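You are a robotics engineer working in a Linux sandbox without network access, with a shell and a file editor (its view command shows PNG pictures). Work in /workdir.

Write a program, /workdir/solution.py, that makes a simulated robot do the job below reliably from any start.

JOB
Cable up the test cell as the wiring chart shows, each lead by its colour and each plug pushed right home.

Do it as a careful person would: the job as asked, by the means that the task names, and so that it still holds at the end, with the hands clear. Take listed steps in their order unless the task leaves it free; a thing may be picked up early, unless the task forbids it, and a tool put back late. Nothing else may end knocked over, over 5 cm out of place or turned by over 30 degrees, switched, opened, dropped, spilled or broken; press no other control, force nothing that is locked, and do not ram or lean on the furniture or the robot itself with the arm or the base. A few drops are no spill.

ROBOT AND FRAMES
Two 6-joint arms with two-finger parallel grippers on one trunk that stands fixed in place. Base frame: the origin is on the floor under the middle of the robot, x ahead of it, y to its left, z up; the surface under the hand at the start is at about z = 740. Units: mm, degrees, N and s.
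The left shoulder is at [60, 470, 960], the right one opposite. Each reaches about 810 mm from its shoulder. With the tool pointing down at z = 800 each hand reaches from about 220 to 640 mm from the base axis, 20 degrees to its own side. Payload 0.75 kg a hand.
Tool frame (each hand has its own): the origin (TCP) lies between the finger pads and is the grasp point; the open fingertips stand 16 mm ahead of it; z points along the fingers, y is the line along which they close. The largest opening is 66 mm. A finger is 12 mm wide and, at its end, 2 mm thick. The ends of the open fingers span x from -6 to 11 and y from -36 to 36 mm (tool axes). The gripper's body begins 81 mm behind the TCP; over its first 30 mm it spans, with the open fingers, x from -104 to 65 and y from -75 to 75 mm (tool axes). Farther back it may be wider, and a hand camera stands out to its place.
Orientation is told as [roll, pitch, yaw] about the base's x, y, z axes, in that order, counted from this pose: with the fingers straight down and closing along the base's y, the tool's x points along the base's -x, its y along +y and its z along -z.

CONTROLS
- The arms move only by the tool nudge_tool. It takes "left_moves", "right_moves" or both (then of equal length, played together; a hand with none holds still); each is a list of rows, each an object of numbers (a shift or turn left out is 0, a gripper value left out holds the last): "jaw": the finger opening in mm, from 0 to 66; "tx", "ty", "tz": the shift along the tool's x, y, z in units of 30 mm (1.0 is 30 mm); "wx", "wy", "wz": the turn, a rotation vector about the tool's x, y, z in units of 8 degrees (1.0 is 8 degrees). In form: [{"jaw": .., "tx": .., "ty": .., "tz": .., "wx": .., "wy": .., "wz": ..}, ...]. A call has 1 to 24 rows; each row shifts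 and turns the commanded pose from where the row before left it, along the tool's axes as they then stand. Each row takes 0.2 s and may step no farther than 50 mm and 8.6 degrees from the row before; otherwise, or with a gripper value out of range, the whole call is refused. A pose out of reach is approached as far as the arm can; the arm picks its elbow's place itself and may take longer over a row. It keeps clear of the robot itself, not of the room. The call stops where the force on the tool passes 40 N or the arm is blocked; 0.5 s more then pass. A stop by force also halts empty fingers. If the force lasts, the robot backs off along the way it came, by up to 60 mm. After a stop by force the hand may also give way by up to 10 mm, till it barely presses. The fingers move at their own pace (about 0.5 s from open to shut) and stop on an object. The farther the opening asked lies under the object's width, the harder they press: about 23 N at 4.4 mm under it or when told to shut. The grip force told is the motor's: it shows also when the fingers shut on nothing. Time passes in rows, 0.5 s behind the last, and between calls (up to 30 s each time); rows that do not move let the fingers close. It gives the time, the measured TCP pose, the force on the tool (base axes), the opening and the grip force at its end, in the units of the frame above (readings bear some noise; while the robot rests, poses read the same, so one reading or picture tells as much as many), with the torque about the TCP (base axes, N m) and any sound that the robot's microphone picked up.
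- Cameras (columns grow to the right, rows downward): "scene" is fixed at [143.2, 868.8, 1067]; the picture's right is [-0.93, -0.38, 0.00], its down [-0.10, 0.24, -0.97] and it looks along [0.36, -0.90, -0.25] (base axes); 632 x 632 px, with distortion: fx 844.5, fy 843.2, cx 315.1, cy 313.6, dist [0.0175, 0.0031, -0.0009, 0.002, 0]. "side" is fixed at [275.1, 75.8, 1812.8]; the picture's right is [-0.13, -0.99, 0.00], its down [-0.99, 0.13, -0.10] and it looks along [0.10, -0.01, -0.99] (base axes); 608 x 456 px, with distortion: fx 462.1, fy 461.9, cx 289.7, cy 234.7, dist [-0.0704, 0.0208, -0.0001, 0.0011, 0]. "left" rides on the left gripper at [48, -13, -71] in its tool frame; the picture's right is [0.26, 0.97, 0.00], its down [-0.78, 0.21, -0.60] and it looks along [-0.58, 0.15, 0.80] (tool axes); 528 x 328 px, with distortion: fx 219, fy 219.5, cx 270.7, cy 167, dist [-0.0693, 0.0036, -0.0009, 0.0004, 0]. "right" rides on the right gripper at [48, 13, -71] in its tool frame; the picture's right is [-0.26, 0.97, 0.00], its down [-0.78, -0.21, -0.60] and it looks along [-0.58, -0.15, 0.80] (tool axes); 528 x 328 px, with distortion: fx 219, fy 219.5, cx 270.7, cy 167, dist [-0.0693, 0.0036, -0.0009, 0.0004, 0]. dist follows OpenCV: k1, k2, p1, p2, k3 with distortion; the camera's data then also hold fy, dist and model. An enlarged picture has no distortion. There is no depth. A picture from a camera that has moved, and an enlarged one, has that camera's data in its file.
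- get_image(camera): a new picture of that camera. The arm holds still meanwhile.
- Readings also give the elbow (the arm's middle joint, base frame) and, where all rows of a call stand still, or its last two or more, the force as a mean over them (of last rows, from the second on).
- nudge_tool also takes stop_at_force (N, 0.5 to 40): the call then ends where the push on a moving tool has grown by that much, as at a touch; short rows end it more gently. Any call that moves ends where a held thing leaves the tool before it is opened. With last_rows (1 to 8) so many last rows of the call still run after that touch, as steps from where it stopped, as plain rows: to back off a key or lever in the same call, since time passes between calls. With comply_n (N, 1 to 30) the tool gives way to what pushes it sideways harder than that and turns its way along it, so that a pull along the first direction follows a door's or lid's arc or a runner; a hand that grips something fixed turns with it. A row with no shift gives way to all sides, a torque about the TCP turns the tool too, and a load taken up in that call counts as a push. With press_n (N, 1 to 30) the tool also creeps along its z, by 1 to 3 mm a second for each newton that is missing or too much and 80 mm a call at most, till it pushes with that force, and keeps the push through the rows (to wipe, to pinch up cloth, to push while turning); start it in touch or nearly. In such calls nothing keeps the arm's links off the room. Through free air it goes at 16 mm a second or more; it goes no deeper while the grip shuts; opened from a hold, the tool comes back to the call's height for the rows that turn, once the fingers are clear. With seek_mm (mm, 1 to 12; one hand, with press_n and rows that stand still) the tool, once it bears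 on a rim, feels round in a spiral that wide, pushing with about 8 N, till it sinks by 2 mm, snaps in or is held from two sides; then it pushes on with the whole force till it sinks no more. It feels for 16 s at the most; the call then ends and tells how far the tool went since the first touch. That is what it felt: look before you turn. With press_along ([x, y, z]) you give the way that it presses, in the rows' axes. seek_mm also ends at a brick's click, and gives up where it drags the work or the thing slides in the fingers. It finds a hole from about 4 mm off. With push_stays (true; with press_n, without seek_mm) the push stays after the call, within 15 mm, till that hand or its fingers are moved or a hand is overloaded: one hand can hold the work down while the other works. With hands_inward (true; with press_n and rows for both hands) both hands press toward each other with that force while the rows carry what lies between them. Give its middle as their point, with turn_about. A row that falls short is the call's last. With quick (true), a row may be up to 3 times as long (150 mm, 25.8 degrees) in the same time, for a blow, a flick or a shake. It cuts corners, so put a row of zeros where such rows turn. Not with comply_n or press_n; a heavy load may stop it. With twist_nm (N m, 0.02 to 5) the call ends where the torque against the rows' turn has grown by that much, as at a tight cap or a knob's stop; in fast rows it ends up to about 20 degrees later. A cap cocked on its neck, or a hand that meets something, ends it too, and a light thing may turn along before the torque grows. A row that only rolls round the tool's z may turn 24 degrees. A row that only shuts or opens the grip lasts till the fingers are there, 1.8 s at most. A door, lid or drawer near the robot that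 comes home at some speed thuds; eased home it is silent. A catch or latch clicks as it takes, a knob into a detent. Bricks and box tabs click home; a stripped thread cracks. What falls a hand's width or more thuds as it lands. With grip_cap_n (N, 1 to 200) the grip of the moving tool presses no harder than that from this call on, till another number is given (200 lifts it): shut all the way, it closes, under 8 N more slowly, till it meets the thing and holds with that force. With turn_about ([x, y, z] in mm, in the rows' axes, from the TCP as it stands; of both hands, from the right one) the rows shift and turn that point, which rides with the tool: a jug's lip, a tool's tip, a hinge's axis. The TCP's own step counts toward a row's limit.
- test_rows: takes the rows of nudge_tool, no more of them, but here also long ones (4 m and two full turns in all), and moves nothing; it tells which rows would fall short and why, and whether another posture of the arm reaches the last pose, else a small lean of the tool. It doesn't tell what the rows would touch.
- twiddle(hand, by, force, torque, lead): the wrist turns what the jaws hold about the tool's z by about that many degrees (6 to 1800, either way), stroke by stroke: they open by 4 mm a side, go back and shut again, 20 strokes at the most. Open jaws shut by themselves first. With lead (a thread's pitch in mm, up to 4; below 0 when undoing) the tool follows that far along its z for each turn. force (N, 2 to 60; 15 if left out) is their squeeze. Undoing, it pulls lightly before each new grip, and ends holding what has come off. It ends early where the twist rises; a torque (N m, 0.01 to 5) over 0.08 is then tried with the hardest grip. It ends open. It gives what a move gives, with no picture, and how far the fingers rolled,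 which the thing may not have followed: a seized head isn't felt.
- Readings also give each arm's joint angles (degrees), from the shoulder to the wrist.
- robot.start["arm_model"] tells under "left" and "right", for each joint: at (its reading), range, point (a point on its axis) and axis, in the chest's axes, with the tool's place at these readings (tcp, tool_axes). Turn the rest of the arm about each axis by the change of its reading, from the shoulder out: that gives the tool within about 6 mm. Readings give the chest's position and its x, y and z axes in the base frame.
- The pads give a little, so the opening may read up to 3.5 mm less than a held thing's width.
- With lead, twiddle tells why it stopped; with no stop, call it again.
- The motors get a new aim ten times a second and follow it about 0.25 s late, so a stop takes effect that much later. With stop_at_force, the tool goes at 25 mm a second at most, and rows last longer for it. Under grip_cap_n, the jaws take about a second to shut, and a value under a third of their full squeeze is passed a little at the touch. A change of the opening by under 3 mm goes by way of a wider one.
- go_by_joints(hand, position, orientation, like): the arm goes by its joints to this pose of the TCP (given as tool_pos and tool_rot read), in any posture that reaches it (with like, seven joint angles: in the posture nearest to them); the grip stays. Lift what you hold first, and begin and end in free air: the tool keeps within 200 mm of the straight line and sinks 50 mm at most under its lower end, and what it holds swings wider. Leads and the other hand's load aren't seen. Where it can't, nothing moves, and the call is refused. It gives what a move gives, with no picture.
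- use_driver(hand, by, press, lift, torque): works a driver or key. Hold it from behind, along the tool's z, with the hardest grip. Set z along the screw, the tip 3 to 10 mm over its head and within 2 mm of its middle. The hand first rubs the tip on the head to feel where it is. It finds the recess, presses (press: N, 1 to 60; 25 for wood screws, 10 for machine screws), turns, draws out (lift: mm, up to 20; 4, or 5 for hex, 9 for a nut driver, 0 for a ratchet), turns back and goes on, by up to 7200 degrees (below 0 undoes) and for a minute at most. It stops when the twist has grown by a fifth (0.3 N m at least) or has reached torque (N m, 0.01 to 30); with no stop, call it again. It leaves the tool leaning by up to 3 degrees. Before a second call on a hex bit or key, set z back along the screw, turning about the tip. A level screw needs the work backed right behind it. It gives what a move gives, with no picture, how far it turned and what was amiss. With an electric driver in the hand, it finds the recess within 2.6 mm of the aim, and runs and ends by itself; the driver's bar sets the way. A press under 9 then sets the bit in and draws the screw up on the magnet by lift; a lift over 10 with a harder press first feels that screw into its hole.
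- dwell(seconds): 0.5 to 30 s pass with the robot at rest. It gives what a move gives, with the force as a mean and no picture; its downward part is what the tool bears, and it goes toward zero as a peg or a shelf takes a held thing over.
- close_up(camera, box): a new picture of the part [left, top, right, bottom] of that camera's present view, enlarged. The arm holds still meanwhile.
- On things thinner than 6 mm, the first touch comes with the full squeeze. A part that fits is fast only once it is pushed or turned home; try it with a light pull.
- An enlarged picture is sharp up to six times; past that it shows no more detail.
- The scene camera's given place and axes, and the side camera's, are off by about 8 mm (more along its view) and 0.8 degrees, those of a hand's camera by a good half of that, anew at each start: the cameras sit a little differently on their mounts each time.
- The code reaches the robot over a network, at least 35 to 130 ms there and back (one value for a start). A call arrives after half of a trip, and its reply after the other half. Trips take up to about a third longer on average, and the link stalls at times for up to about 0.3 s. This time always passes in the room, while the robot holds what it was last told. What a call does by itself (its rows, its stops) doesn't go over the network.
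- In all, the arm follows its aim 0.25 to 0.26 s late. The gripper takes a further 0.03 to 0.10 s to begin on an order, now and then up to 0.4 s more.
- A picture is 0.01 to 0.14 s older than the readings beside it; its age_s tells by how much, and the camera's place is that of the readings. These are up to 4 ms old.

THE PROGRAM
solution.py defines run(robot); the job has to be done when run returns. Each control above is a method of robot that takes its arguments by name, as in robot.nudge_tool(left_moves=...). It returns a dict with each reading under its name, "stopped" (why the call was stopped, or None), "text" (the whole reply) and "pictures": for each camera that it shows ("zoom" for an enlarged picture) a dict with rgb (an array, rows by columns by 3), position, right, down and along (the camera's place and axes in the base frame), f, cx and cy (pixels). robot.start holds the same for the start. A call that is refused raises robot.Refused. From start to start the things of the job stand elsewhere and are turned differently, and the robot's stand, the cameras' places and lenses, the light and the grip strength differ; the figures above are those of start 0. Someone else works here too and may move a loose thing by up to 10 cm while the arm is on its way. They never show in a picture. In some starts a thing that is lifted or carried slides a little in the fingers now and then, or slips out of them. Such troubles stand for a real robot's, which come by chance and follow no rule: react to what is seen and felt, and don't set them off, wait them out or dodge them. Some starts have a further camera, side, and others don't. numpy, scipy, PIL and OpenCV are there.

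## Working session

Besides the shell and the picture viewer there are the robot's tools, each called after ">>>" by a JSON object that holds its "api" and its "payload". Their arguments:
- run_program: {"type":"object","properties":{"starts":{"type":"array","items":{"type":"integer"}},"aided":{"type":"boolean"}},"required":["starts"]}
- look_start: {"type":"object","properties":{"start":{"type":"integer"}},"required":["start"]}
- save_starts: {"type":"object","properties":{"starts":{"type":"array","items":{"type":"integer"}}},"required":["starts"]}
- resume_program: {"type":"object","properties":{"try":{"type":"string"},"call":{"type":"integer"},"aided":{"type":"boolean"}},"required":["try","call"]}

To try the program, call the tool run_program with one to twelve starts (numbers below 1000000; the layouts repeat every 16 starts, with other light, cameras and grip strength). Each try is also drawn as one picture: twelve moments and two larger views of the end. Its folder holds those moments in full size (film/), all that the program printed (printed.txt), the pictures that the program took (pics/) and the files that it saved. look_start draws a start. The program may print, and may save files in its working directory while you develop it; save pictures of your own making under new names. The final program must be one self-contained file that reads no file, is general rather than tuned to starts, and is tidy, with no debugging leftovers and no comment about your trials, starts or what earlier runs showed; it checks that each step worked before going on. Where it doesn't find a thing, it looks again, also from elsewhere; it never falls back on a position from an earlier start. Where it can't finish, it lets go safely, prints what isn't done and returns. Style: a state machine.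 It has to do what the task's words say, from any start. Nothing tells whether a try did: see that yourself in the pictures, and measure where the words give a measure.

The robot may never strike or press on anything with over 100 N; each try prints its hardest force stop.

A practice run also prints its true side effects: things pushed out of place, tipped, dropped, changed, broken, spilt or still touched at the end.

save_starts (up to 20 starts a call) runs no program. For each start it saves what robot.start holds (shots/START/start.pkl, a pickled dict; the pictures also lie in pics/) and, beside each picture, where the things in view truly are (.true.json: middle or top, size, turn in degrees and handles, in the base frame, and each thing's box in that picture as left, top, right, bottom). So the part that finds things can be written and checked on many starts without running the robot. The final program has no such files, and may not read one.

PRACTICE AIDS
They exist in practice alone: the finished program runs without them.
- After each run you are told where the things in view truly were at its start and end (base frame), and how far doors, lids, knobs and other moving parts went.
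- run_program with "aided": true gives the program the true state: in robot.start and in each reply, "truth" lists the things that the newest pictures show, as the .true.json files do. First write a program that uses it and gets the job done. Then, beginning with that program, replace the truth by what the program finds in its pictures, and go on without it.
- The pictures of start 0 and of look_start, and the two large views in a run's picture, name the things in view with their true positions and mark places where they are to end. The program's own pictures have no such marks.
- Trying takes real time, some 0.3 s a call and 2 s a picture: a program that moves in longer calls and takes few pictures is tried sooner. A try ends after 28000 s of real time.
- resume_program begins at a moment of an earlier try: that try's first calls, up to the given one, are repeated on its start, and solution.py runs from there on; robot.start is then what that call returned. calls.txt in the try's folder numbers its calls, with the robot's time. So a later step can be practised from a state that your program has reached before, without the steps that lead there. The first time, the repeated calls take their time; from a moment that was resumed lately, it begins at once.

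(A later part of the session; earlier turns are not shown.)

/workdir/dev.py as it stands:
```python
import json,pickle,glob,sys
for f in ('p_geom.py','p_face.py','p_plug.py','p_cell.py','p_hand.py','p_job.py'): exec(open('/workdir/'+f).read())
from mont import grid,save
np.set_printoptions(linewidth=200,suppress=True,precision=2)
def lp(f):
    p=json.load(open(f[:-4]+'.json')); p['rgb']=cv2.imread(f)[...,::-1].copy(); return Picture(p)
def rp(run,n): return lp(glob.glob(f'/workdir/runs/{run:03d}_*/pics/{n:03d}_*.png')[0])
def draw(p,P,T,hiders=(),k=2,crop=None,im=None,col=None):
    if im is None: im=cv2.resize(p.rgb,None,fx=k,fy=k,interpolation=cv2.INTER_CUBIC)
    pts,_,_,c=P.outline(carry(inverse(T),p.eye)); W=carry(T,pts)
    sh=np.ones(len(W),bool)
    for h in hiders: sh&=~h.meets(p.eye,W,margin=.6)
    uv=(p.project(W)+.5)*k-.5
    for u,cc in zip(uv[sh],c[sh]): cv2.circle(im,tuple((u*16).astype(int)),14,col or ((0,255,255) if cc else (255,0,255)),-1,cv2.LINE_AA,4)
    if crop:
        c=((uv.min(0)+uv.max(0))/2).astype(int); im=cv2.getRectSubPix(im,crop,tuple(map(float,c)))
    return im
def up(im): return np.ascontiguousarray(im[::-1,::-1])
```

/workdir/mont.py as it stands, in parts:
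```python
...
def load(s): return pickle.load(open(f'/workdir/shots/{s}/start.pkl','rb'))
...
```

```bash
cd /workdir; sed -n 580,660p runs/015_start0/printed.txt | cut -c1-200; echo ......; sed -n 750,900p runs/015_start0/printed.txt | cut -c1-220
```

```text
   [443] jaw 31 30.9 F [-4.5 -0.8  2.6]
[443] choose yellow  t=529.6
[443] find yellow  t=529.6
   [448] sightings [([-77.0, -384.0], -10, 1.28), ([-84.0, -238.0], -30, 1.14), ([-148.0, -202.0], 150, 0.79)]
[448] grasp yellow ('controller', 'LAN') t=535.9
   [449] step to [ 401. -228.  832.] miss [-1.98 35.61 55.21 -0.31 -1.69  0.53] F [-6.3 -5.9 -0.3] 50.0
   [450] step to [ 401. -228.  832.] miss [ 0.01 21.88 -2.82 -1.42 -2.04  0.07] F [0.3 1.6 2.3] 50.0
   [451] step to [ 401. -228.  832.] miss [ 0.78  3.44 -2.84 -0.21 -0.71 -0.23] F [ 6.4  5.7 -3.2] 50.0
   [452] sightings [([-73.0, -244.0], -30, 1.29)]
   [452] plug 1.0 [ 423.99 -242.63  746.65   -3.68    0.14  -34.95] in hand [  9.22  -2.1  -68.25  -3.73  -0.37   3.47]
   [453] step to [ 409. -231.  785.] miss [16.87 14.32  2.44  0.39  0.34 -0.14] F [-6.6 -5.1  2.3] 35.0
   [454] step to [ 409. -231.  785.] miss [ 3.13 -0.21 -2.6   0.55 -0.54  0.35] F [ 5.8  5.1 -4.1] 35.0
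   [455] step to [ 409. -231.  785.] miss [ 3.26 -4.73  1.9  -0.18 -0.23 -0.77] F [-0.7 -0.7 -5.3] 35.0
   [456] step to [ 409. -231.  785.] miss [ 6.47 -0.75 -3.78 -0.07  0.07 -0.5 ] F [-5.3 -4.9  1.5] 35.0
   [457] plug 1.0 [ 424.19 -241.88  748.06    0.46   -0.28  -34.56] in hand [ -6.24  -1.46 -18.07   4.12   0.79   0.89]
   [458] step to [ 409. -231.  774.] miss [ 1.33 -3.89 -1.81 -0.27  0.12 -0.38] F [ 6.   5.4 -3.8] 35.0
   [459] step to [ 409. -231.  765.] miss [ 6.7   2.17  6.36  0.28 -0.58  0.05] F [-11.4  -9.5  19.5] 33.1
   [460] plug 1.0 [ 425.46 -241.98  747.36    0.37   -0.61  -33.43] in hand [-3.33 -5.59 -8.55 -0.54 -0.02  1.08]
   [461] step to [ 410. -232.  764.] miss [ 8.07  3.38  7.15  0.2  -0.95  0.08] F [-7.5 -5.9 28. ] 32.7
   [462] plug 1.0 [ 425.37 -242.52  747.57    0.13   -0.36  -33.54] in hand [-4.99 -8.06 -8.13 -0.98  0.85 -0.2 ]
   [463] step to [ 410. -232.  764.] miss [ 8.96  4.41  6.7   0.95 -0.96  0.27] F [-10.2  -8.8  31. ] 33.4
   [464] plug 1.0 [ 425.39 -242.33  747.57    0.16   -0.35  -33.49] in hand [-5.31 -9.02 -7.91 -1.3   0.29 -0.21]
   [465] step to [ 410. -232.  764.] miss [ 6.28  2.96 -3.29  0.59 -0.45  0.36] F [-0.1  1.6 26.8] 35.5
   [466] {} F [-1.3 -0.2 -0.3] gap 27.7 ['stopped in row 1 (right hand): the force on the tool passed its limit at 46 N (the readings are from after the stop); the commanded pose is now the measured o
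   [466] jaw 0 27.7 F [-1.3 -0.2 -0.3]
yellow lead: the fingers shut to 28 mm, not on the plug alone
[466] let_go yellow  t=559.2
   [467] jaw 31 31.1 F [-0.2 -0.4  0.2]
[467] choose yellow  t=560.4
[471] find red  t=160.6
   [473] sightings [([-121.0, 230.0], -30, 1.14)]
[473] grasp red ('controller', 'STOP') t=568.9
   [474] step to [428. 250. 832.] miss [ 4.49 -2.31 -0.72  0.46  0.39  0.06] F [-5.   3.5  2.2] 50.1
   [475] sightings [([-126.0, 228.0], -30, 1.14)]
   [475] plug 0.6 [444.5  232.87 728.68 -20.7   -5.01 -38.24] in hand [  1.06  -5.34 -92.4  -17.8  -11.75  -1.45]
red lead: the plug is not where it was seen
[475] choose red  t=571.2
[475] find red  t=571.2
   [477] sightings [([-121.0, 230.0], -30, 1.14)]
[477] grasp red ('controller', 'STOP') t=573.2
   [478] step to [428. 250. 834.] miss [-1.99 -1.47 -5.4   1.38  1.32 -0.42] F [-5.9  2.7  1.5] 50.1
   [479] sightings [([-127.0, 228.0], -30, 1.15)]
   [479] plug 0.66 [444.08 233.49 730.2  -13.22  -3.57 -38.68] in hand [  8.42  -1.5  -87.34 -11.41  -9.39  -1.25]
red lead: the plug is not where it was seen
[479] choose red  t=575.6
[479] find red  t=575.6
   [481] sightings [([-121.0, 230.0], -30, 1.14)]
[481] grasp red ('controller', 'STOP') t=577.7
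   [482] step to [429. 250. 833.] miss [ 1.43  0.39 -3.31  1.24  1.17  0.38] F [-5.6  2.9  1.4] 49.8
   [483] sightings [([-126.0, 228.0], -30, 1.14)]
   [483] plug 0.6 [443.89 233.16 730.52 -17.65  -3.39 -38.4 ] in hand [  6.06  -5.96 -88.56 -15.63 -10.33  -1.94]
red lead: the plug is not where it was seen
[483] choose red  t=580.0
[485] find white  t=567.3
   [488] sightings [([-64.0, -194.0], 0, 1.28), ([-52.0, 9.0], 30, 1.23)]
[488] grasp white ('controller', 'USB') t=587.0
   [489] {} F [2.6 2.9 1.5] gap 49.9 ['right hand out of reach, approached as far as the arm can: row 8 (row 8: the arm is stretched; short by 11.0 mm and 1.0 degrees)'] 
   [489] step to [465.  -6. 831.] miss [-24.1   34.88  66.07   0.2   -0.53  -1.71] F [2.6 2.9 1.5] 49.9
   [490] step to [465.  -6. 831.] miss [ 1.57 11.27 -1.67  0.07  1.12  1.89] F [ 8.1 11.2 -3.2] 49.9
   [491] step to [465.  -6. 831.] miss [14.21 25.12 36.27  2.01 -1.73  0.67] F [-4.1 -5.5  1.5] 49.9
   [492] step to [465.  -6. 831.] miss [ 7.7  -0.21 -6.71  0.21  0.11  0.84] F [12.9 16.8 -2.1] 49.9
   [493] sightings [([-52.0, 3.0], 20, 1.25)]
   [493] plug 1.0 [479.39  -4.44 745.38   0.04   3.36  14.32] in hand [-11.65   1.49 -62.85   0.47   3.25  -8.35]
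   [494] {} F [-0.7 -0.4  1.4] gap 30.1 ['right hand out of reach, approached as far as the arm can: row 3 (row 3: joint 2 at its end (1 is at the shoulder); short by 14.0 mm and 2.0 degrees)'] 
   [494] step to [462.  -9. 783.] miss [23.18 19.74 47.58  0.78 -4.25  7.86] F [-0.7 -0.4  1.4] 30.1
   [495] step to [462.  -9. 783.] miss [  7.14  -3.2  -12.92  -0.64   0.27   2.52] F [13.4 17.2 -4.3] 30.1
   [496] step to [462.  -9. 783.] miss [11.18 16.88 32.94  1.48 -2.08  0.27] F [4.8 5.9 0.4] 30.1
   [497] step to [462.  -9. 783.] miss [ 5.29  3.71 -3.25  0.38  0.16  0.72] F [ 8.7 12.2 -4.3] 30.1
   [498] plug 1.0 [481.02  -4.33 745.85   0.08   3.13  14.14] in hand [ -3.37  -2.86 -18.54  -0.36  -0.3   -0.91]
   [499] step to [464.  -9. 771.] miss [ 6.36  6.37 13.99  0.76 -0.96  0.14] F [13.6 15.9 -3.2] 30.1
   [500] step to [464.  -9. 762.] miss [ 9.93 10.52 22.85  1.76 -1.6   0.24] F [-5.2 -5.1  0.6] 30.1
   [501] plug 0.99 [481.32  -4.56 745.64   0.18   2.87  14.14] in hand [-12.09  -9.07 -23.12  -1.24   1.71  -0.33]
   [502] step to [464.  -9. 761.] miss [10.04  6.12  8.38  1.09 -0.53 -0.04] F [-8.6 -9.9  2.9] 30.1
   [503] plug 1.0 [481.55  -4.35 746.01   0.26   2.8   14.23] in hand [-10.87  -3.82  -8.35  -0.86   0.71   0.08]
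   [504] step to [464.  -9. 762.] miss [ 4.63 -1.21 -2.73  0.46 -0.16 -0.14] F [12.8 16.4 -1.5] 30.0
   [505] plug 1.0 [481.4   -4.84 746.25  -0.05   3.03  14.14] in hand [-4.65  1.84  2.82 -0.68  0.54  0.03]
   [506] step to [464.  -9. 762.] miss [ 3.12 -0.22  8.64  0.71 -0.47 -0.39] F [13.2 17.1 -4.1] 29.8
   [507] jaw 0 0.0 F [ 5.5  7.6 -4.8]
white lead: the fingers shut to 0 mm, not on the plug alone
[507] let_go white  t=615.8
   [508] jaw 33 33.1 F [12.7 15.7 -3.4]
......
   [590] front cell camera [-1.05  0.61 -0.41  0.32  0.62  0.28] 4 / 17
   [591] step to [ 465. -207.  803.] miss [-0.12  7.53  7.87  0.43 -0.15  0.24] F [-6.9 -4.9  1.7] 15.9
   [592] plug 1.0 [ 480.62 -200.99  788.12    1.2     3.38   -7.72] in hand [-1.5  -0.05 -6.37 -0.17  0.08 -0.45]
   [593] front cell camera [-0.71  0.35  0.32  0.45 -0.06  0.06] 3 / 17
   [594] step to [ 470. -208.  802.] miss [ 1.69  1.13 -4.97 -0.27  1.12 -0.27] F [-3.3 -1.9  1.6] 15.9
   [595] step to [ 474. -208.  802.] miss [-4.87 -3.55 -7.67 -0.89  1.05  0.11] F [ 8.3  6.3 -4.3] 15.9
[595] push white ('cell camera', 'USB') t=732.2
   [596] {'press_n': 5} F [-16.6  -7.2   2.5] gap 15.9 [] ('nose', array([-0.68, -2.69, -3.33]))
   [597] {'press_n': 1} F [-4.8  0.   0.3] gap 15.9 [] ('nose', array([-0.71, -2.31, -3.44]))
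[597] withdraw white  t=735.6
   [598] step to [ 461. -206.  803.] miss [  2.57  -3.22 -11.81  -0.24   0.3    0.77] F [ 8.   6.4 -4.6] 15.9
[598] align white  t=737.6
   [599] step to [ 431. -202.  804.] miss [ -2.26  -7.82 -12.37  -0.03  -0.15   0.23] F [ 8.   4.7 -4. ] 15.9
   [600] step to [ 431. -202.  804.] miss [-4.57 -7.19  0.22 -0.59 -0.44  0.12] F [ 2.8  1.2 -5.4] 15.9
   [601] step to [ 431. -202.  804.] miss [-2.82 -4.57 -6.12 -1.35  0.73  0.32] F [-6.  -4.9  1.7] 15.9
   [602] step to [ 431. -202.  804.] miss [-3.16  0.95  1.22  0.45 -0.25  0.24] F [ 7.   5.7 -3.6] 15.9
   [603] plug 0.95 [ 444.6  -202.95  783.09    1.54    1.99   -7.73] in hand [-1.4  -0.12 -6.54 -0.64 -0.22 -0.7 ]
   [604] front cell camera [ 0.39 -0.55  0.05 -0.93 -1.18 -0.32] 10 / 17
   [605] step to [ 452. -205.  802.] miss [ 5.18 -2.98 10.5  -0.29  0.01  0.05] F [-6.7 -5.8  1.2] 15.9
   [606] front cell camera [0.19 0.02 0.22 0.33 0.59 0.21] 3 / 17
   [607] step to [ 464. -207.  802.] miss [2.94 7.45 6.5  0.72 0.1  0.02] F [-7.1 -5.3  1.6] 15.9
   [608] plug 1.0 [ 483.47 -201.11  787.01    1.78    2.68   -7.76] in hand [-1.62 -0.03 -6.22 -0.55  0.39 -0.66]
   [609] front cell camera [-0.9   0.29  0.38 -0.01 -0.11  0.14] 4 / 17
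   [610] step to [ 469. -208.  802.] miss [ 1.8   4.22 -0.14  0.67  0.55 -0.81] F [-4.4 -4.3  2.5] 15.9
   [611] step to [ 474. -208.  802.] miss [ 0.01  1.31 -1.52  0.29 -0.29 -0.06] F [ 7.2  6.  -2.5] 15.9
[611] push white ('cell camera', 'USB') t=752.8
   [612] {'press_n': 5} F [-14.6  -7.4   1.9] gap 15.9 [] ('nose', array([4.92, 0.8 , 2.17]))
   [613] {'press_n': 15} F [-21.3 -10.6   3.4] gap 16.0 ['heard: snap'] ('nose', array([11.39,  1.46, -0.05]))
   [614] {'press_n': 1} F [-4.7 -0.2  5.3] gap 16.0 [] ('nose', array([11.55,  1.15, -0.31]))
[614] release white  t=758.0
   [615] jaw 33 33.1 F [-1.9 -2.1 -0.2]
   [616] step to [ 484. -212.  847.] miss [-15.75   0.18 -12.79   0.55   0.3    1.41] F [ 8.2  4.9 -3.6] 33.1
[616] choose white  t=761.2
[616] find white  t=761.2
   [621] sightings [([-51.0, 2.0], 20, 1.27)]
[621] grasp white ('controller', 'USB') t=768.0
   [622] {} F [-2.2 -4.4  0.9] gap 49.9 ['right hand out of reach, approached as far as the arm can: row 4 (row 4: the arm is stretched; short by 29.0 mm and 3.0 degrees)'] 
   [622] step to [464. -10. 831.] miss [-32.16  37.11 101.49   3.35  -3.33  -9.57] F [-2.2 -4.4  0.9] 49.9
   [623] step to [464. -10. 831.] miss [17.62  4.66 30.8   2.66 -0.74 -0.73] F [1.1 1.9 2.4] 49.9
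   [624] {} F [-2.2 -4.3  1.4] gap 49.9 ['right hand out of reach, approached as far as the arm can: row 2 (row 2: joint 2 at its end (1 is at the shoulder); short by 8.0 mm and 1.0 degrees)'] 
   [624] step to [464. -10. 831.] miss [24.02 13.76 34.5   2.32 -1.08 -0.23] F [-2.2 -4.3  1.4] 49.9
   [625] step to [464. -10. 831.] miss [-10.11 -16.63 -34.28  -0.22   0.51  -0.16] F [11.1 13.5 -4.1] 49.9
   [626] sightings [([-49.0, 4.0], 20, 1.26)]
   [626] plug 1.0 [480.44  -4.1  745.19   0.23   2.59  17.  ] in hand [ 12.03  15.49 -35.56   0.58   1.99   5.34]
   [627] {} F [-2.9 -3.9  0.2] gap 30.1 ['right hand out of reach, approached as far as the arm can: row 5 (row 5: joint 2 at its end (1 is at the shoulder); short by 12.0 mm and 0.0 degrees)'] 
   [628] {} F [-4.  -4.1  1. ] gap 30.1 ['right hand out of reach, approached as far as the arm can: row 1 (row 1: joint 2 at its end (1 is at the shoulder); short by 12.0 mm and 0.0 degrees)'] 
   [628] step to [463. -10. 783.] miss [22.65 15.76 51.11  0.94 -3.51 -4.82] F [-4.  -4.1  1. ] 30.1
   [629] step to [463. -10. 783.] miss [-33.68 -38.46 -22.03   4.77  -1.88  -0.97] F [ 9.3 10.7 11.9] 30.8
   [630] {} F [-10.8 -13.8   2.5] gap 30.0 ['right hand out of reach, approached as far as the arm can: row 9 (row 9: joint 2 at its end (1 is at the shoulder); short by 8.0 mm and 0.0 degrees)'] 
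   [631] {} F [-10.6 -13.4   1.7] gap 30.0 ['right hand out of reach, approached as far as the arm can: row 1 (row 1: joint 2 at its end (1 is at the shoulder); short by 12.0 mm and 0.0 degrees)'] 
   [632] {} F [ -8.3 -10.7   1.2] gap 30.0 ['right hand out of reach, approached as far as the arm can: row 1 (row 1: joint 2 at its end (1 is at the shoulder); short by 11.0 mm and 0.0 degrees)'] 
   [633] {} F [-0.8 -0.1  1.4] gap 30.0 ['right hand out of reach, approached as far as the arm can: row 1 (row 1: joint 2 at its end (1 is at the shoulder); short by 11.0 mm and 0.0 degrees)'] 
   [634] {} F [-0.7 -0.7  1.4] gap 30.0 ['right hand out of reach, approached as far as the arm can: row 1 (row 1: joint 2 at its end (1 is at the shoulder); short by 11.0 mm and 0.0 degrees)'] 
   [635] {} F [ -9.3 -11.3   0.7] gap 30.0 ['right hand out of reach, approached as far as the arm can: row 1 (row 1: joint 2 at its end (1 is at the shoulder); short by 12.0 mm and 0.0 degrees)'] 
   [635] step to [463. -10. 783.] miss [16.59 16.26  0.5   0.49 -1.24  0.95] F [ -9.3 -11.3   0.7] 30.0
   [637] {} F [-1.5 -1.4  0. ] gap 29.1 ['stopped in row 5 (right hand): the force on the tool passed its limit at 40 N (the readings are from after the stop); the commanded pose is now the measured one'] 
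   [637] step to [463. -10. 783.] miss [-102.71  -63.74  -22.67    9.54   -4.25    1.58] F [-1.5 -1.4  0. ] 29.1
   [638] plug 0.0 [480.44  -4.1  745.19   0.23   2.59  17.  ] in hand [115.51  24.36 -12.29  -7.8    6.84  -2.  ]
white lead: the plug is not where it was seen
[638] choose white  t=793.8
[638] find white  t=793.8
   [639] {} F [ 8.  11.   0.4] gap 28.3 ['stopped in row 7 (right hand): the force on the tool passed its limit at 40 N (the readings are from after the stop); the commanded pose is now the measured one'] 
   [640] {} F [ -9.  -13.5   3.2] gap 65.6 ['right hand out of reach, approached as far as the arm can: row 2 (row 2: joint 2 at its end (1 is at the shoulder); short by 4.0 mm and 0.0 degrees)'] 
   [641] {} F [ -9.9 -14.    3. ] gap 65.6 ['right hand out of reach, approached as far as the arm can: row 1 (row 1: joint 2 at its end (1 is at the shoulder); short by 34.0 mm and 1.0 degrees)'] 
   [642] {} F [-11.3 -15.    4. ] gap 65.7 ['right hand out of reach, approached as far as the arm can: row 1 (row 1: joint 2 at its end (1 is at the shoulder); short by 34.0 mm and 1.0 degrees)'] 
   [643] {} F [5.6 8.7 7.7] gap 66.0 ['right hand out of reach, approached as far as the arm can: row 1 (row 1: joint 2 at its end (1 is at the shoulder); short by 33.0 mm and 1.0 degrees)'] 
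   [644] {} F [-3.5 -4.1  3.3] gap 65.7 ['right hand out of reach, approached as far as the arm can: row 1 (row 1: joint 2 at its end (1 is at the shoulder); short by 35.0 mm and 1.0 degrees)'] 
   [645] {} F [5.2 8.4 8.2] gap 66.2 ['right hand out of reach, approached as far as the arm can: row 1 (row 1: joint 2 at its end (1 is at the shoulder); short by 35.0 mm and 1.0 degrees)'] 
   [646] {} F [4.7 8.3 7.7] gap 66.2 ['right hand out of reach, approached as far as the arm can: row 1 (row 1: joint 2 at its end (1 is at the shoulder); short by 36.0 mm and 1.0 degrees)'] 
   [647] {} F [ -8.6 -10.7   6.2] gap 66.2 ['right hand out of reach, approached as far as the arm can: row 1 (row 1: joint 2 at its end (1 is at the shoulder); short by 35.0 mm and 1.0 degrees)'] 
   [648] {} F [-3.4 -1.7  0.9] gap 64.6 ['stopped in row 16 (right hand): the force on the tool passed its limit at 40 N (the readings are from after the stop); the commanded pose is now the measured one'] 
   [649] sightings [([-154.0, -259.0], -110, 1.01), ([-118.0, -183.0], 60, 0.99), ([-131.0, -256.0], -100, 0.92), ([-133.0, -201.0], 100, 0.92)]
[649] grasp white ('controller', 'USB') t=806.4
   [650] {} F [-3.   0.6  1.8] gap 65.1 ['stopped in row 8 (right hand): the force on the tool passed its limit at 46 N (the readings are from after the stop); the commanded pose is now the measured one'] 
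   [650] step to [ 359. -393.  835.] miss [ 94.66  52.7  -72.6    1.77   2.06  -4.6 ] F [-3.   0.6  1.8] 65.1
   [651] {} F [-5.1 -0.3  5.2] gap 49.7 ['stopped in row 3 (right hand): the force on the tool passed its limit at 54 N (the readings are from after the stop); the commanded pose is now the measured one'] 
   [651] step to [ 352. -234.  833.] miss [ 105.95 -107.93  -71.19    9.25   -9.13  121.02] F [-5.1 -0.3  5.2] 49.7
   [652] sightings []
white lead: the plug is not where it was seen
[652] choose white  t=810.3
[652] find white  t=810.3
   [653] {} F [-3.4 -0.8  4.4] gap 50.2 ['stopped in row 3 (right hand): the force on the tool passed its limit at 46 N (the readings are from after the stop); the commanded pose is now the measured one'] 
   [654] {} F [-2.9  0.1  5.2] gap 65.9 ['stopped in row 3 (right hand): the force on the tool passed its limit at 49 N (the readings are from after the stop); the commanded pose is now the measured one'] 
   [655] sightings []
   [656] {} F [-3.8 -0.2  5.3] gap 65.9 ['stopped in row 3 (right hand): the force on the tool passed its limit at 43 N (the readings are from after the stop); the commanded pose is now the measured one'] 
   [657] {} F [-3.9 -1.   4.4] gap 65.9 ['stopped in row 3 (right hand): the force on the tool passed its limit at 42 N (the readings are from after the stop); the commanded pose is now the measured one'] 
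   [658] sightings []
   [659] {} F [-0.9  1.5  2.3] gap 66.0 ['stopped in row 3 (right hand): the force on the tool passed its limit at 40 N (the readings are from after the stop); the commanded pose is now the measured one'] 
   [660] {} F [-5.3 -1.2  0.4] gap 66.2 ['stopped in row 2 (right hand): the force on the tool passed its limit at 49 N (the readings are from after the stop); the commanded pose is now the measured one'] 
   [661] sightings []
   [662] {} F [-0.8  0.4  6.7] gap 66.2 ['stopped in row 3 (right hand): the force on the tool passed its limit at 43 N (the readings are from after the stop); the commanded pose is now the measured one'] 
   [663] {} F [4.  1.8 4.9] gap 66.2 ['stopped in row 3 (right hand): the force on the tool passed its limit at 40 N (the readings are from after the stop); the commanded pose is now the measured one'] 
   [664] sightings []
   [665] {} F [3.5 1.3 6.3] gap 65.7 ['stopped in row 3 (right hand): the force on the tool passed its limit at 42 N (the readings are from after the stop); the commanded pose is now the measured one'] 
   [666] {} F [2.4 0.3 6.1] gap 65.3 ['stopped in row 2 (right hand): the force on the tool passed its limit at 46 N (the readings are from after the stop); the commanded pose is now the measured one'] 
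   [667] sightings []
   [668] {} F [2.5 0.3 4.3] gap 65.7 ['stopped in row 3 (right hand): the force on the tool passed its limit at 42 N (the readings are from after the stop); the commanded pose is now the measured one'] 
   [669] {} F [3.3 0.1 6. ] gap 65.4 ['stopped in row 2 (right hand): the force on the tool passed its limit at 45 N (the readings are from after the stop); the commanded pose is now the measured one'] 
   [670] sightings []
   [671] {} F [-4.2 -1.7  6.9] gap 65.7 ['stopped in row 3 (right hand): the force on the tool passed its limit at 40 N (the readings are from after the stop); the commanded pose is now the measured one'] 
   [672] {} F [-6.6 -3.3  7.2] gap 64.5 ['stopped in row 2 (right hand): the force on the tool passed its limit at 60 N (the readings are from after the stop); the commanded pose is now the measured one'] 
   [673] sightings []
   [674] {} F [-4.1 -2.   6. ] gap 64.5 ['stopped in row 2 (right hand): the force on the tool passed its limit at 46 N (the readings are from after the stop); the commanded pose is now the measured one'] 
   [675] {} F [-6.8 -2.3  6.1] gap 64.6 ['stopped in row 2 (right hand): the force on the tool passed its limit at 41 N (the readings are from after the stop); the commanded pose is now the measured one'] 
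   [676] sightings []
white lead: no loose plug is to be seen
[676] choose white  t=833.2
[676] find yellow  t=833.2
   [677] {} F [-8.5 -2.9  6.1] gap 64.8 ['stopped in row 3 (right hand): the force on the tool passed its limit at 45 N (the readings are from after the stop); the commanded pose is now the measured one'] 
   [678] {} F [-12.7  -4.1   1.5] gap 65.6 ['stopped in row 2 (right hand): the force on the tool passed its limit at 59 N (the readings are from after the stop); the commanded pose is now the measured one'] 
   [679] sightings [([-113.0, -449.0], -70, 0.93), ([-153.0, -445.0], 0, 0.85), ([-151.0, -328.0], 110, 0.83), ([-211.0, -450.0], -170, 0.78), ([-125.0, -432.0], -80, 0.76)]
   [680] {} F [5.4 1.9 7.2] gap 65.6 ['stopped in row 2 (right hand): the force on the tool passed its limit at 44 N (the readings are from after the stop); the commanded pose is now the measured one'] 
   [681] {} F [6.4 1.6 3.7] gap 65.7 ['right hand out of reach, approached as far as the arm can: row 2 (row 2: joint 2 at its end (1 is at the shoulder); short by 16.0 mm and 0.0 degrees)', 'stopped in row 2 (right hand
   [682] sightings [([-252.0, -442.0], 170, 0.93), ([-116.0, -443.0], -70, 0.9), ([-151.0, -328.0], 110, 0.83), ([-153.0, -446.0], 0, 0.8)]
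   [683] {} F [-0.6  0.   4.8] gap 65.4 ['right hand out of reach, approached as far as the arm can: row 3 (row 3: joint 2 at its end (1 is at the shoulder); short by 11.0 mm and 0.0 degrees)', 'stopped in row 3 (right h
   [684] {} F [4.  1.7 4.6] gap 65.2 ['right hand out of reach, approached as far as the arm can: row 2 (row 2: joint 2 at its end (1 is at the shoulder); short by 33.0 mm and 1.0 degrees)', 'stopped in row 2 (right hand
   [685] sightings []
   [686] {} F [3.2 0.8 1.8] gap 65.9 ['right hand out of reach, approached as far as the arm can: row 2 (row 2: joint 2 at its end (1 is at the shoulder); short by 12.0 mm and 0.0 degrees)', 'stopped in row 2 (right hand
   [687] {} F [-4.3 -1.8  3.8] gap 66.2 ['right hand out of reach, approached as far as the arm can: row 1 (row 1: joint 2 at its end (1 is at the shoulder); short by 13.0 mm and 0.0 degrees)', 'stopped in row 2 (right h
   [688] sightings [([-288.0, -360.0], 100, 0.96), ([-234.0, -453.0], -40, 0.95), ([-283.0, -416.0], -90, 0.95), ([-286.0, -409.0], 140, 0.95), ([-290.0, -374.0], -120, 0.9)]
[688] grasp yellow ('controller', 'LAN') t=843.4
   [689] {} F [14.8  3.2  4.9] gap 66.3 ['right hand out of reach, approached as far as the arm can: row 1 (row 1: joint 2 at its end (1 is at the shoulder); short by 10.0 mm and 0.0 degrees)', 'stopped in row 2 (right h
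   [689] step to [ 478. -307.  835.] miss [  0.74  -1.96 -27.57   1.35   2.36   1.25] F [14.8  3.2  4.9] 66.3
   [690] {} F [-33.9  -9.3   6. ] gap 65.8 ['right hand out of reach, approached as far as the arm can: row 1 (row 1: joint 2, 5 at its end (1 is at the shoulder); short by 30.0 mm and 0.0 degrees)'] 
   [691] {} F [-33.   -8.7   5.2] gap 65.8 ['right hand out of reach, approached as far as the arm can: row 1 (row 1: joint 2, 5 at its end (1 is at the shoulder); short by 34.0 mm and 0.0 degrees)'] 
   [692] {} F [-14.7  -4.1   2.1] gap 65.9 ['right hand out of reach, approached as far as the arm can: row 1 (row 1: joint 2, 5 at its end (1 is at the shoulder); short by 34.0 mm and 0.0 degrees)', 'stopped in row 2 (r
   [692] step to [ 197. -350.  831.] miss [ 283.07   41.21  -20.74  -61.19   45.33 -117.1 ] F [-14.7  -4.1   2.1] 65.9
   [693] sightings [([-288.0, -363.0], 100, 1.13), ([-277.0, -422.0], -80, 1.13), ([-262.0, -439.0], -60, 0.76)]
   [693] plug 0.0 [ 196.76 -334.04  745.83    0.      0.     91.83] in hand [ -13.24 -126.08 -249.65  -47.26  -59.72  117.1 ]
   [693] plug 0.0 [ 198.67 -394.01  745.83    0.      0.    -88.17] in hand [   0.21 -145.21 -244.29   49.56  -39.22  -42.55]
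yellow lead: the plug is not where it was seen
[693] choose yellow  t=847.6
[693] find yellow  t=847.6
   [694] {} F [ 2.2  1.2 -0.4] gap 65.9 ['right hand out of reach, approached as far as the arm can: row 1 (row 1: joint 2, 5 at its end (1 is at the shoulder); short by 19.0 mm and 0.0 degrees)'] 
   [695] {} F [-7.1 -0.9  1.1] gap 65.9 ['right hand out of reach, approached as far as the arm can: row 1 (row 1: joint 2, 5 at its end (1 is at the shoulder); short by 20.0 mm and 0.0 degrees)'] 
   [696] {} F [-5.7 -1.1  1.1] gap 65.9 ['right hand out of reach, approached as far as the arm can: row 1 (row 1: joint 2, 5 at its end (1 is at the shoulder); short by 20.0 mm and 0.0 degrees)'] 
   [697] {} F [-5.8 -2.4  0.6] gap 65.9 ['right hand out of reach, approached as far as the arm can: row 1 (row 1: joint 2, 5 at its end (1 is at the shoulder); short by 19.0 mm and 0.0 degrees)'] 
   [698] {} F [-14.2  -4.    2. ] gap 65.9 ['right hand out of reach, approached as far as the arm can: row 1 (row 1: joint 2, 5 at its end (1 is at the shoulder); short by 19.0 mm and 0.0 degrees)'] 
   [699] {} F [-8.3 -2.6  0.6] gap 65.9 ['right hand out of reach, approached as far as the arm can: row 1 (row 1: joint 2, 5 at its end (1 is at the shoulder); short by 20.0 mm and 0.0 degrees)'] 
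   [700] {} F [-4.1 -0.5  0.8] gap 65.9 ['right hand out of reach, approached as far as the arm can: row 1 (row 1: joint 2, 5 at its end (1 is at the shoulder); short by 20.0 mm and 0.0 degrees)'] 
   [701] {} F [-16.1  -4.3   2.1] gap 65.9 ['right hand out of reach, approached as far as the arm can: row 1 (row 1: joint 2, 5 at its end (1 is at the shoulder); short by 20.0 mm and 0.0 degrees)'] 
   [702] {} F [-4.  -1.4  1.7] gap 65.9 ['right hand out of reach, approached as far as the arm can: row 1 (row 1: joint 2, 5 at its end (1 is at the shoulder); short by 19.0 mm and 0.0 degrees)'] 
   [703] {} F [-15.1  -4.2   1.8] gap 65.9 ['right hand out of reach, approached as far as the arm can: row 1 (row 1: joint 2, 5 at its end (1 is at the shoulder); short by 19.0 mm and 0.0 degrees)'] 
   [704] {} F [-4.  -3.4  0. ] gap 65.9 ['right hand out of reach, approached as far as the arm can: row 1 (row 1: joint 2, 5 at its end (1 is at the shoulder); short by 18.0 mm and 0.0 degrees)'] 
   [705] {} F [-3.5 -3.4  0.6] gap 65.9 ['right hand out of reach, approached as far as the arm can: row 1 (row 1: joint 2, 5 at its end (1 is at the shoulder); short by 17.0 mm and 0.0 degrees)'] 
   [706] {} F [-13.8  -6.   -0.9] gap 65.9 ['right hand out of reach, approached as far as the arm can: row 1 (row 1: joint 2, 5 at its end (1 is at the shoulder); short by 17.0 mm and 0.0 degrees)'] 
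   [707] {} F [-11.2  -3.7   1.1] gap 65.9 ['stopped in row 3 (right hand): the force on the tool passed its limit at 40 N (the readings are from after the stop); the commanded pose is now the measured one'] 
   [708] sightings [([-277.0, -423.0], -80, 0.95), ([-234.0, -452.0], -40, 0.94), ([-283.0, -411.0], 140, 0.91), ([-116.0, -442.0], -70, 0.83), ([-247.0, -447.0], -180, 0.82)]
[708] grasp yellow ('network switch', '2') t=859.9
   [709] {} F [4.7 0.7 0.7] gap 65.9 ['right hand out of reach, approached as far as the arm can: row 2 (row 2: joint 2 at its end (1 is at the shoulder); short by 4.0 mm and 0.0 degrees)', 'stopped in row 3 (right hand)
   [709] step to [ 461. -306.  835.] miss [ 29.89  -1.09 -21.21  -4.22   3.04  -3.84] F [4.7 0.7 0.7] 65.9
```

```bash
cd /workdir; sed -n 185,205p runs/015_start0/calls.txt | cut -c1-300; ls runs/015_start0/pics | wc -l; ls runs/015_start0/pics | head -5; cat runs/015_start0/pics/190*.json
```

```text
185 206.7 s close_up
186 208.3 s nudge_tool
187 210.3 s nudge_tool
188 210.4 s close_up
189 213.1 s nudge_tool
190 213.2 s close_up
191 214.4 s nudge_tool
192 215.6 s nudge_tool
193 216.4 s nudge_tool
194 217.6 s nudge_tool
195 217.7 s close_up
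196 219.1 s nudge_tool
197 220.9 s nudge_tool
198 222.5 s nudge_tool
199 223.9 s nudge_tool
200 224.0 s close_up
201 226.2 s nudge_tool
202 227.8 s nudge_tool
203 229.2 s nudge_tool
204 229.3 s close_up
205 231.2 s nudge_tool
494
000_left.json
000_left.png
000_right.json
000_right.png
000_scene.jsoncat: 'runs/015_start0/pics/190*.json': No such file or directory
```

```bash
cd /workdir; ls shots/0 shots/0/pics; python - <<'E'
import json,glob
t=json.load(open(glob.glob('shots/0/pics/*scene.true.json')[0]))
print(json.dumps(t)[:3000])
E
```

```text
shots/0:
pics
start.pkl

shots/0/pics:
000_left.json
000_left.png
000_left.true.json
000_right.json
000_right.png
000_right.true.json
000_scene.json
000_scene.png
000_scene.true.json
000_side.json
000_side.png
000_side.true.json
{"time_s": 0.0, "things": [{"name": "red lead", "centre": [357.0, 366.0, 743.0], "corners": [[470.0, 329.0, 748.0], [352.0, 454.0, 742.0], [269.0, 345.0, 742.0], [412.0, 261.0, 748.0]], "top_z": 748.0, "box": [209, 456, 451, 607]}, {"name": "red plug", "centre": [487.0, 315.0, 747.0], "size": [13.0, 15.0, 49.0], "yaw": -130.0, "tilt": 90, "foot_top_z": [740.0, 755.0], "box": [192, 452, 219, 483]}, {"name": "red plug", "centre": [429.0, 246.0, 747.0], "size": [13.0, 15.0, 49.0], "yaw": -130.0, "tilt": 90, "foot_top_z": [740.0, 755.0], "box": [287, 434, 317, 462]}, {"name": "green lead", "centre": [361.0, 183.0, 743.0], "corners": [[479.0, 180.0, 748.0], [337.0, 266.0, 742.0], [280.0, 148.0, 742.0], [443.0, 97.0, 748.0]], "top_z": 748.0, "box": [282, 389, 493, 485]}, {"name": "green plug", "centre": [500.0, 170.0, 747.0], "size": [13.0, 15.0, 49.0], "yaw": -114.0, "tilt": 90, "foot_top_z": [740.0, 755.0], "box": [250, 397, 285, 418]}, {"name": "green plug", "centre": [464.0, 88.0, 747.0], "size": [13.0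, 15.0, 49.0], "yaw": -114.0, "tilt": 90, "foot_top_z": [740.0, 755.0], "box": [314, 376, 350, 396]}, {"name": "white lead", "centre": [326.0, -5.0, 743.0], "corners": [[444.0, 7.0, 746.0], [292.0, 75.0, 742.0], [251.0, -50.0, 742.0], [419.0, -79.0, 746.0]], "top_z": 746.0, "box": [375, 347, 559, 413]}, {"name": "white plug", "centre": [466.0, 1.0, 746.0], "size": [17.0, 12.0, 49.0], "yaw": -106.0, "tilt": 90, "foot_top_z": [740.0, 752.0], "box": [339, 355, 376, 372]}, {"name": "white plug", "centre": [441.0, -85.0, 746.0], "size": [17.0, 12.0, 49.0], "yaw": -106.0, "tilt": 90, "foot_top_z": [740.0, 752.0], "box": [383, 337, 419, 352]}, {"name": "yellow lead", "centre": [278.0, -182.0, 743.0], "corners": [[392.0, -214.0, 746.0], [281.0, -96.0, 742.0], [195.0, -205.0, 742.0], [337.0, -285.0, 746.0]], "top_z": 746.0, "box": [465, 313, 620, 364]}, {"name": "yellow plug", "centre": [410.0, -228.0, 746.0], "size": [15.0, 12.0, 50.0], "yaw": -128.0, "tilt": 90, "foot_top_z": [740.0, 752.0], "box": [440, 312, 467, 326]}, {"name": "yellow plug", "centre": [355.0, -299.0, 746.0], "size": [15.0, 12.0, 50.0], "yaw": -128.0, "tilt": 90, "foot_top_z": [740.0, 752.0], "box": [491, 304, 517, 317]}]}
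```

```bash
cd /workdir; cat probe_lib.py exp_lib.py; cat mont.py
```

```text
import pickle
np.set_printoptions(linewidth=200,suppress=True,precision=2)
LOG=[]
def note(tag,**k):
    LOG.append((tag,k)); pickle.dump(LOG,open('log.pkl','wb'))
def st(H,tag):
    print(f"{H.reply['time']:.1f}",tag,'tool',H.tool[:3,3],'lag',gap_between(H.read,H.aim),'F',H.force,'gap',H.gap,H.reply['stopped'],[l for l in H.reply['text'].split('\n') if not l.startswith(('left_','right_','chest','time','left joints','right joints'))])

def survey(H,names):
    H.go(tool_pose((330,H.out*200,900),0,0),jaw=66)
    print('tips',H.find_fingertips(),H.mount[:3,3])
    sights=[];known={}
    H.go(tool_pose((330,H.out*50,890),48,0))
    guess=pose((540,0,SOCKET_LEVEL))
    pic=H.look(carry(guess,box_corners([-60,60],[-150,150],[-40,40])),10)
    F=FRONTS['controller']
    T,q=F.search(pic,guess,(90,130,35),(-20,-10,0,10,20))
    def sight(name,T,slacks=(6,4,2,1,.7)):
        F=FRONTS[name]
        pic=H.look(carry(T,F.outline()),12)
        T,marks=F.refine(pic,T,(15,15,15,6,6,10),slacks,H.hiders)
        print(' sight',name,twist_of(T),len(marks),len(F.marks))
        if len(marks)>.5*len(F.marks):
            sights.append((name,H.read,inverse(H.tool)@T)); known.update(H.calibrate(sights)); print('  skew',twist_of(H.skew))
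    print('search',q,twist_of(T)); sight('controller',T)
    row=known['controller']
    H.go(row@tool_pose((-190,H.out*230,110),48,0))
    pic=H.look(carry(row,box_corners([0],[H.out*130,H.out*450],[-45,45])),10)
    found={}
    for n in names:
        T,q=FRONTS[n].search(pic,row@pose((0,H.out*300,0)),(25,160,25),(-5,0,5)); print('search',n,q,twist_of(inverse(row)@T)); found[n]=inverse(H.tool)@T
    for n in names: sight(n,H.tool@found[n])
    for n in names[::-1]+['controller']:
        H.go(known[n]@tool_pose((-110,0 if n!='controller' else H.out*30,50),30,0))
        F=FRONTS[n]
        sight(n,known[n],(8,5,3,2,1,.7))
    print({n:twist_of(inverse(known['controller'])@T) for n,T in known.items()},twist_of(known['controller']))
    return known

TILT=15
def level(T,z): return pose((*T[:2,3],z),(0,0,heading_of(T)))
def grasp_pose(P,T):
    G=level(T@pose((P.GRIP,0,0)),T[2,3]-P.height/2)
    return G@tool_pose((0,0,0),TILT,0)@pose((-3.5,0,-16))@pose()

def pick(H,known,colour,side):
    P=PLUGS[colour]; row=known['controller']
    H.go(H.tool@pose((0,0,-60)))
    y={'green':130,'red':280,'white':-60,'yellow':-260}[colour]
    H.go(row@tool_pose((-110,y,190),0,0),jaw=66)
    pic=H.look(); S=P.sightings(pic,row,(-330,-10),(-480,480))
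    print([(twist_of(T),q) for T,q in S])
    S=[T for T,q in S[:2]]; T=max(S,key=lambda T:side*T[1,3])
    for up,slacks,jaw in((70,(8,6,4,3,2,1,.6),45),(22,(4,3,2,1,.6),P.width+18),(2.5,(3,2,1,.6),None)):
        G=pose((0,0,up))@grasp_pose(P,T)
        H.go(G,6 if up>50 else 1.5,30 if up>50 else 8,jaw=jaw); st(H,f'hover{up}')
        pic=H.look(carry(T,P.corners()),12)
        if up>50:
            S=P.sightings(pic,level(T,TABLE),(-70,50),(-50,50)); T=S[0][0]
        T,q=P.refine(pic,level(T,T[2,3]),(6,6,6,2,1.5,8),slacks,H.hiders)
        print(' plug',twist_of(T),q,'miss',gap_between(H.tool,pose((0,0,up))@grasp_pose(P,T)))
        note('table',pic=pic.__dict__,T=T,colour=colour,tool=H.tool,gap=H.gap)
    held=inverse(H.tool)@T
    H.set_jaw(0); st(H,'shut')
    return P,held
def see_held(H,P,held,pic=None):
    if pic is None: pic=H.look(carry(H.tool@held,P.corners()),8)
    T,q=P.refine(pic,H.tool@held,(3,.7,3,2,5,2),(3,2,1,.6),H.hiders)
    note('held',pic=pic.__dict__,T=T,colour=P.colour,tool=H.tool,gap=H.gap)
    new=inverse(H.tool)@T
    print(' held',twist_of(inverse(NOMINAL)@new),'change',twist_of(inverse(held)@new),round(q,2))
    return new
NOMINAL=inverse(pose((-18,0,-4))@tool_pose((0,0,0),TILT,0)@pose((-3.5,0,-16)))
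def approach(H,known,P,held,name,sock):
    print(' held0',twist_of(inverse(NOMINAL)@held))
    t=twist_of(inverse(NOMINAL)@held); held=NOMINAL@pose((t[0],0,t[2]),(0,t[4],0))
    held=see_held(H,P,held)
    H.go(pose((0,0,65))@H.tool,pace=15); st(H,'lifted')
    held=see_held(H,P,held)
    F=FRONTS[name]; y=F.sockets[sock][0]; W=known[name]
    def at(d): return W@pose((-d-P.nose_length,y,0))@inverse(held)
    H.go(pose((0,0,25))@at(70),pace=20)
    for d in (50,25,12,6,3):
        if d==50: H.go(at(d),2,8)
        else: H.step(at(d),3)
        st(H,f'd{d}'); print(' by reading',twist_of(inverse(W@pose((0,y,0)))@H.tool@held@pose((P.nose_length,0,0))))
        pic=H.look(carry(W,box_corners([0],[y-35,y+35],[-35,30])),6) if d>20 else H.look(np.r_[carry(W,box_corners([0],[y-10,y+10],[-8,28])),carry(H.tool@held,P.corners())],4)
        hid=H.hiders+[Solid(carry(H.tool@held,c.corners)) for c in P.coloured+P.bare+[P.cord]]
        W2,marks=F.refine(pic,W,(3,3,3,.7,.7,.7),(4,2,1,.7) if d==50 else (2,1,.7),hid,y)
        note('front',pic=pic.__dict__,T=W2,name=name,tool=H.tool,gap=H.gap,marks=marks,held=held)
        print(' front',twist_of(inverse(W@pose((0,y,0)))@W2@pose((0,y,0))),marks); W=W2
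        if d<20: held=see_held(H,P,held,pic)
        print(' nose',twist_of(inverse(W@pose((0,y,0)))@H.tool@held@pose((P.nose_length,0,0))))
    return W@pose((0,y,0)),held
def spy(robot,X,m=30,cam='scene'):
    p=Picture(robot.start['pictures'][cam]);uv=p.project(X)[0]
    robot.close_up(camera=cam,box=[int(v) for v in np.r_[np.maximum(uv-m*1.8,0),uv+m*1.8]])
def resumed(robot,run_dir,side,start):
    now=robot.start
    robot.start=pickle.load(open(f'/workdir/shots/{start}/start.pkl','rb'))
    H=Hand(robot,side); H.take(now); H.aim=H.read.copy()
    L=[k for t,k in pickle.load(open(f'/workdir/runs/{run_dir}/log.pkl','rb')) if t=='front'][-1]
    H.skew=inverse(H.read)@L['tool']; H.mount=inverse(L['tool'])@L['pic']['pose']
    return H,L['T'],L['held']
def report(H,P,S,held,name):
    F=FRONTS[name]
    pic=H.look(np.r_[carry(S,box_corners([0],[-36,36],[-36,28])),carry(H.tool@held,P.corners())],4)
    note('push',pic=pic.__dict__,tool=H.tool,gap=H.gap,S=S,held=held)
import pickle,numpy as np,cv2,sys
def load(s): return pickle.load(open(f'/workdir/shots/{s}/start.pkl','rb'))
def grid(ims,nc):
    h=max(i.shape[0] for i in ims); w=max(i.shape[1] for i in ims)
    nr=(len(ims)+nc-1)//nc
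    G=np.zeros((nr*h,nc*w,3),np.uint8)
    for k,i in enumerate(ims):
        if i.ndim==2: i=np.dstack([i]*3)
        G[k//nc*h:k//nc*h+i.shape[0],k%nc*w:k%nc*w+i.shape[1]]=i
    return G
def save(n,G): cv2.imwrite(n,np.ascontiguousarray(G[...,::-1]))
if __name__=='__main__':
    for cam in ['scene','side']:
        ims=[]
        for s in range(16):
            d=load(s)
            if cam in d['pictures']:
                p=d['pictures'][cam]
                i=p['rgb'].copy(); cv2.putText(i,str(s),(5,30),0,1,(255,0,255),2); ims.append(i)
                print(s,cam,p['position'],p['along'],p['f'],i.shape)
        for k in range(0,len(ims),6): save(f'v/{cam}{k//6}.png',grid(ims[k:k+6],3))
    for s in range(16):
        d=load(s); print(s,d['left_tool_pos'],d['right_tool_pos'],d['chest position'],list(d['pictures']), d['pictures']['left']['f'],d['pictures']['left']['rgb'].shape,d['pictures']['right']['f'], d['arm_model']['left']['point'][1])
```

```bash
cd /workdir; cat > reach1.py <<'E'
exec(open('dev.py').read())
fp=pickle.load(open('fposes.pkl','rb'))
print(type(fp)); 
for k in list(fp)[:7]: print(k,fp[k] if not isinstance(fp[k],dict) else {a:np.shape(b) for a,b in fp[k].items()})
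E
python reach1.py | head -40
```

```text
<class 'dict'>
stop [((4, 2), array([[  0.98,   0.21,   0.01, 568.4 ],
       [ -0.21,   0.98,  -0.  , 301.96],
       [ -0.01,  -0.  ,   1.  , 792.06],
       [  0.  ,   0.  ,   0.  ,   1.  ]])), ((4, 4), array([[  0.98,   0.18,  -0.01, 572.42],
       [ -0.18,   0.98,  -0.02, 311.55],
       [  0.01,   0.02,   1.  , 793.91],
       [  0.  ,   0.  ,   0.  ,   1.  ]])), ((2, 19), array([[  0.98,   0.18,  -0.  , 570.39],
       [ -0.18,   0.98,  -0.03, 312.64],
       [ -0.01,   0.03,   1.  , 792.32],
       [  0.  ,   0.  ,   0.  ,   1.  ]]))]
enable [((4, 7), array([[  0.98,   0.2 ,  -0.01, 544.  ],
       [ -0.2 ,   0.98,  -0.  , 178.33],
       [  0.01,   0.01,   1.  , 795.49],
       [  0.  ,   0.  ,   0.  ,   1.  ]])), ((4, 9), array([[  0.98,   0.18,  -0.02, 547.9 ],
       [ -0.18,   0.98,  -0.02, 184.99],
       [  0.02,   0.02,   1.  , 796.84],
       [  0.  ,   0.  ,   0.  ,   1.  ]])), ((3, 13), array([[  0.98,   0.18,   0.01, 548.74],
       [ -0.18,   0.98,  -0.02, 181.28],
       [ -0.01,   0.02,   1.  , 790.55],
       [  0.  ,   0.  ,   0.  ,   1.  ]])), ((2, 19), array([[  0.99,   0.17,   0.01, 546.92],
       [ -0.17,   0.98,  -0.04, 194.51],
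       [ -0.01,   0.03,   1.  , 789.74],
       [  0.  ,   0.  ,   0.  ,   1.  ]]))]
ctrl [((4, 11), array([[  0.98,   0.17,  -0.04, 509.21],
       [ -0.17,   0.99,  -0.01, -16.3 ],
       [  0.04,   0.02,   1.  , 799.39],
       [  0.  ,   0.  ,   0.  ,   1.  ]])), ((4, 13), array([[  0.99,   0.16,  -0.03, 513.38],
       [ -0.16,   0.99,  -0.03, -12.59],
       [  0.03,   0.03,   1.  , 800.07],
       [  0.  ,   0.  ,   0.  ,   1.  ]])), ((4, 16), array([[  0.99,   0.17,  -0.01, 507.77],
       [ -0.17,   0.99,  -0.01, -11.57],
       [  0.01,   0.02,   1.  , 796.38],
       [  0.  ,   0.  ,   0.  ,   1.  ]])), ((4, 18), array([[  0.99,   0.16,  -0.02, 513.89],
       [ -0.16,   0.99,  -0.02,  -6.11],
       [  0.02,   0.03,   1.  , 798.87],
       [  0.  ,   0.  ,   0.  ,   1.  ]])), ((4, 22), array([[  0.98,   0.2 ,  -0.02, 512.34],
       [ -0.2 ,   0.98,  -0.05, -17.01],
       [  0.01,   0.05,   1.  , 787.68],
       [  0.  ,   0.  ,   0.  ,   1.  ]])), ((4, 24), array([[  0.98,   0.21,   0.01, 507.45],
```

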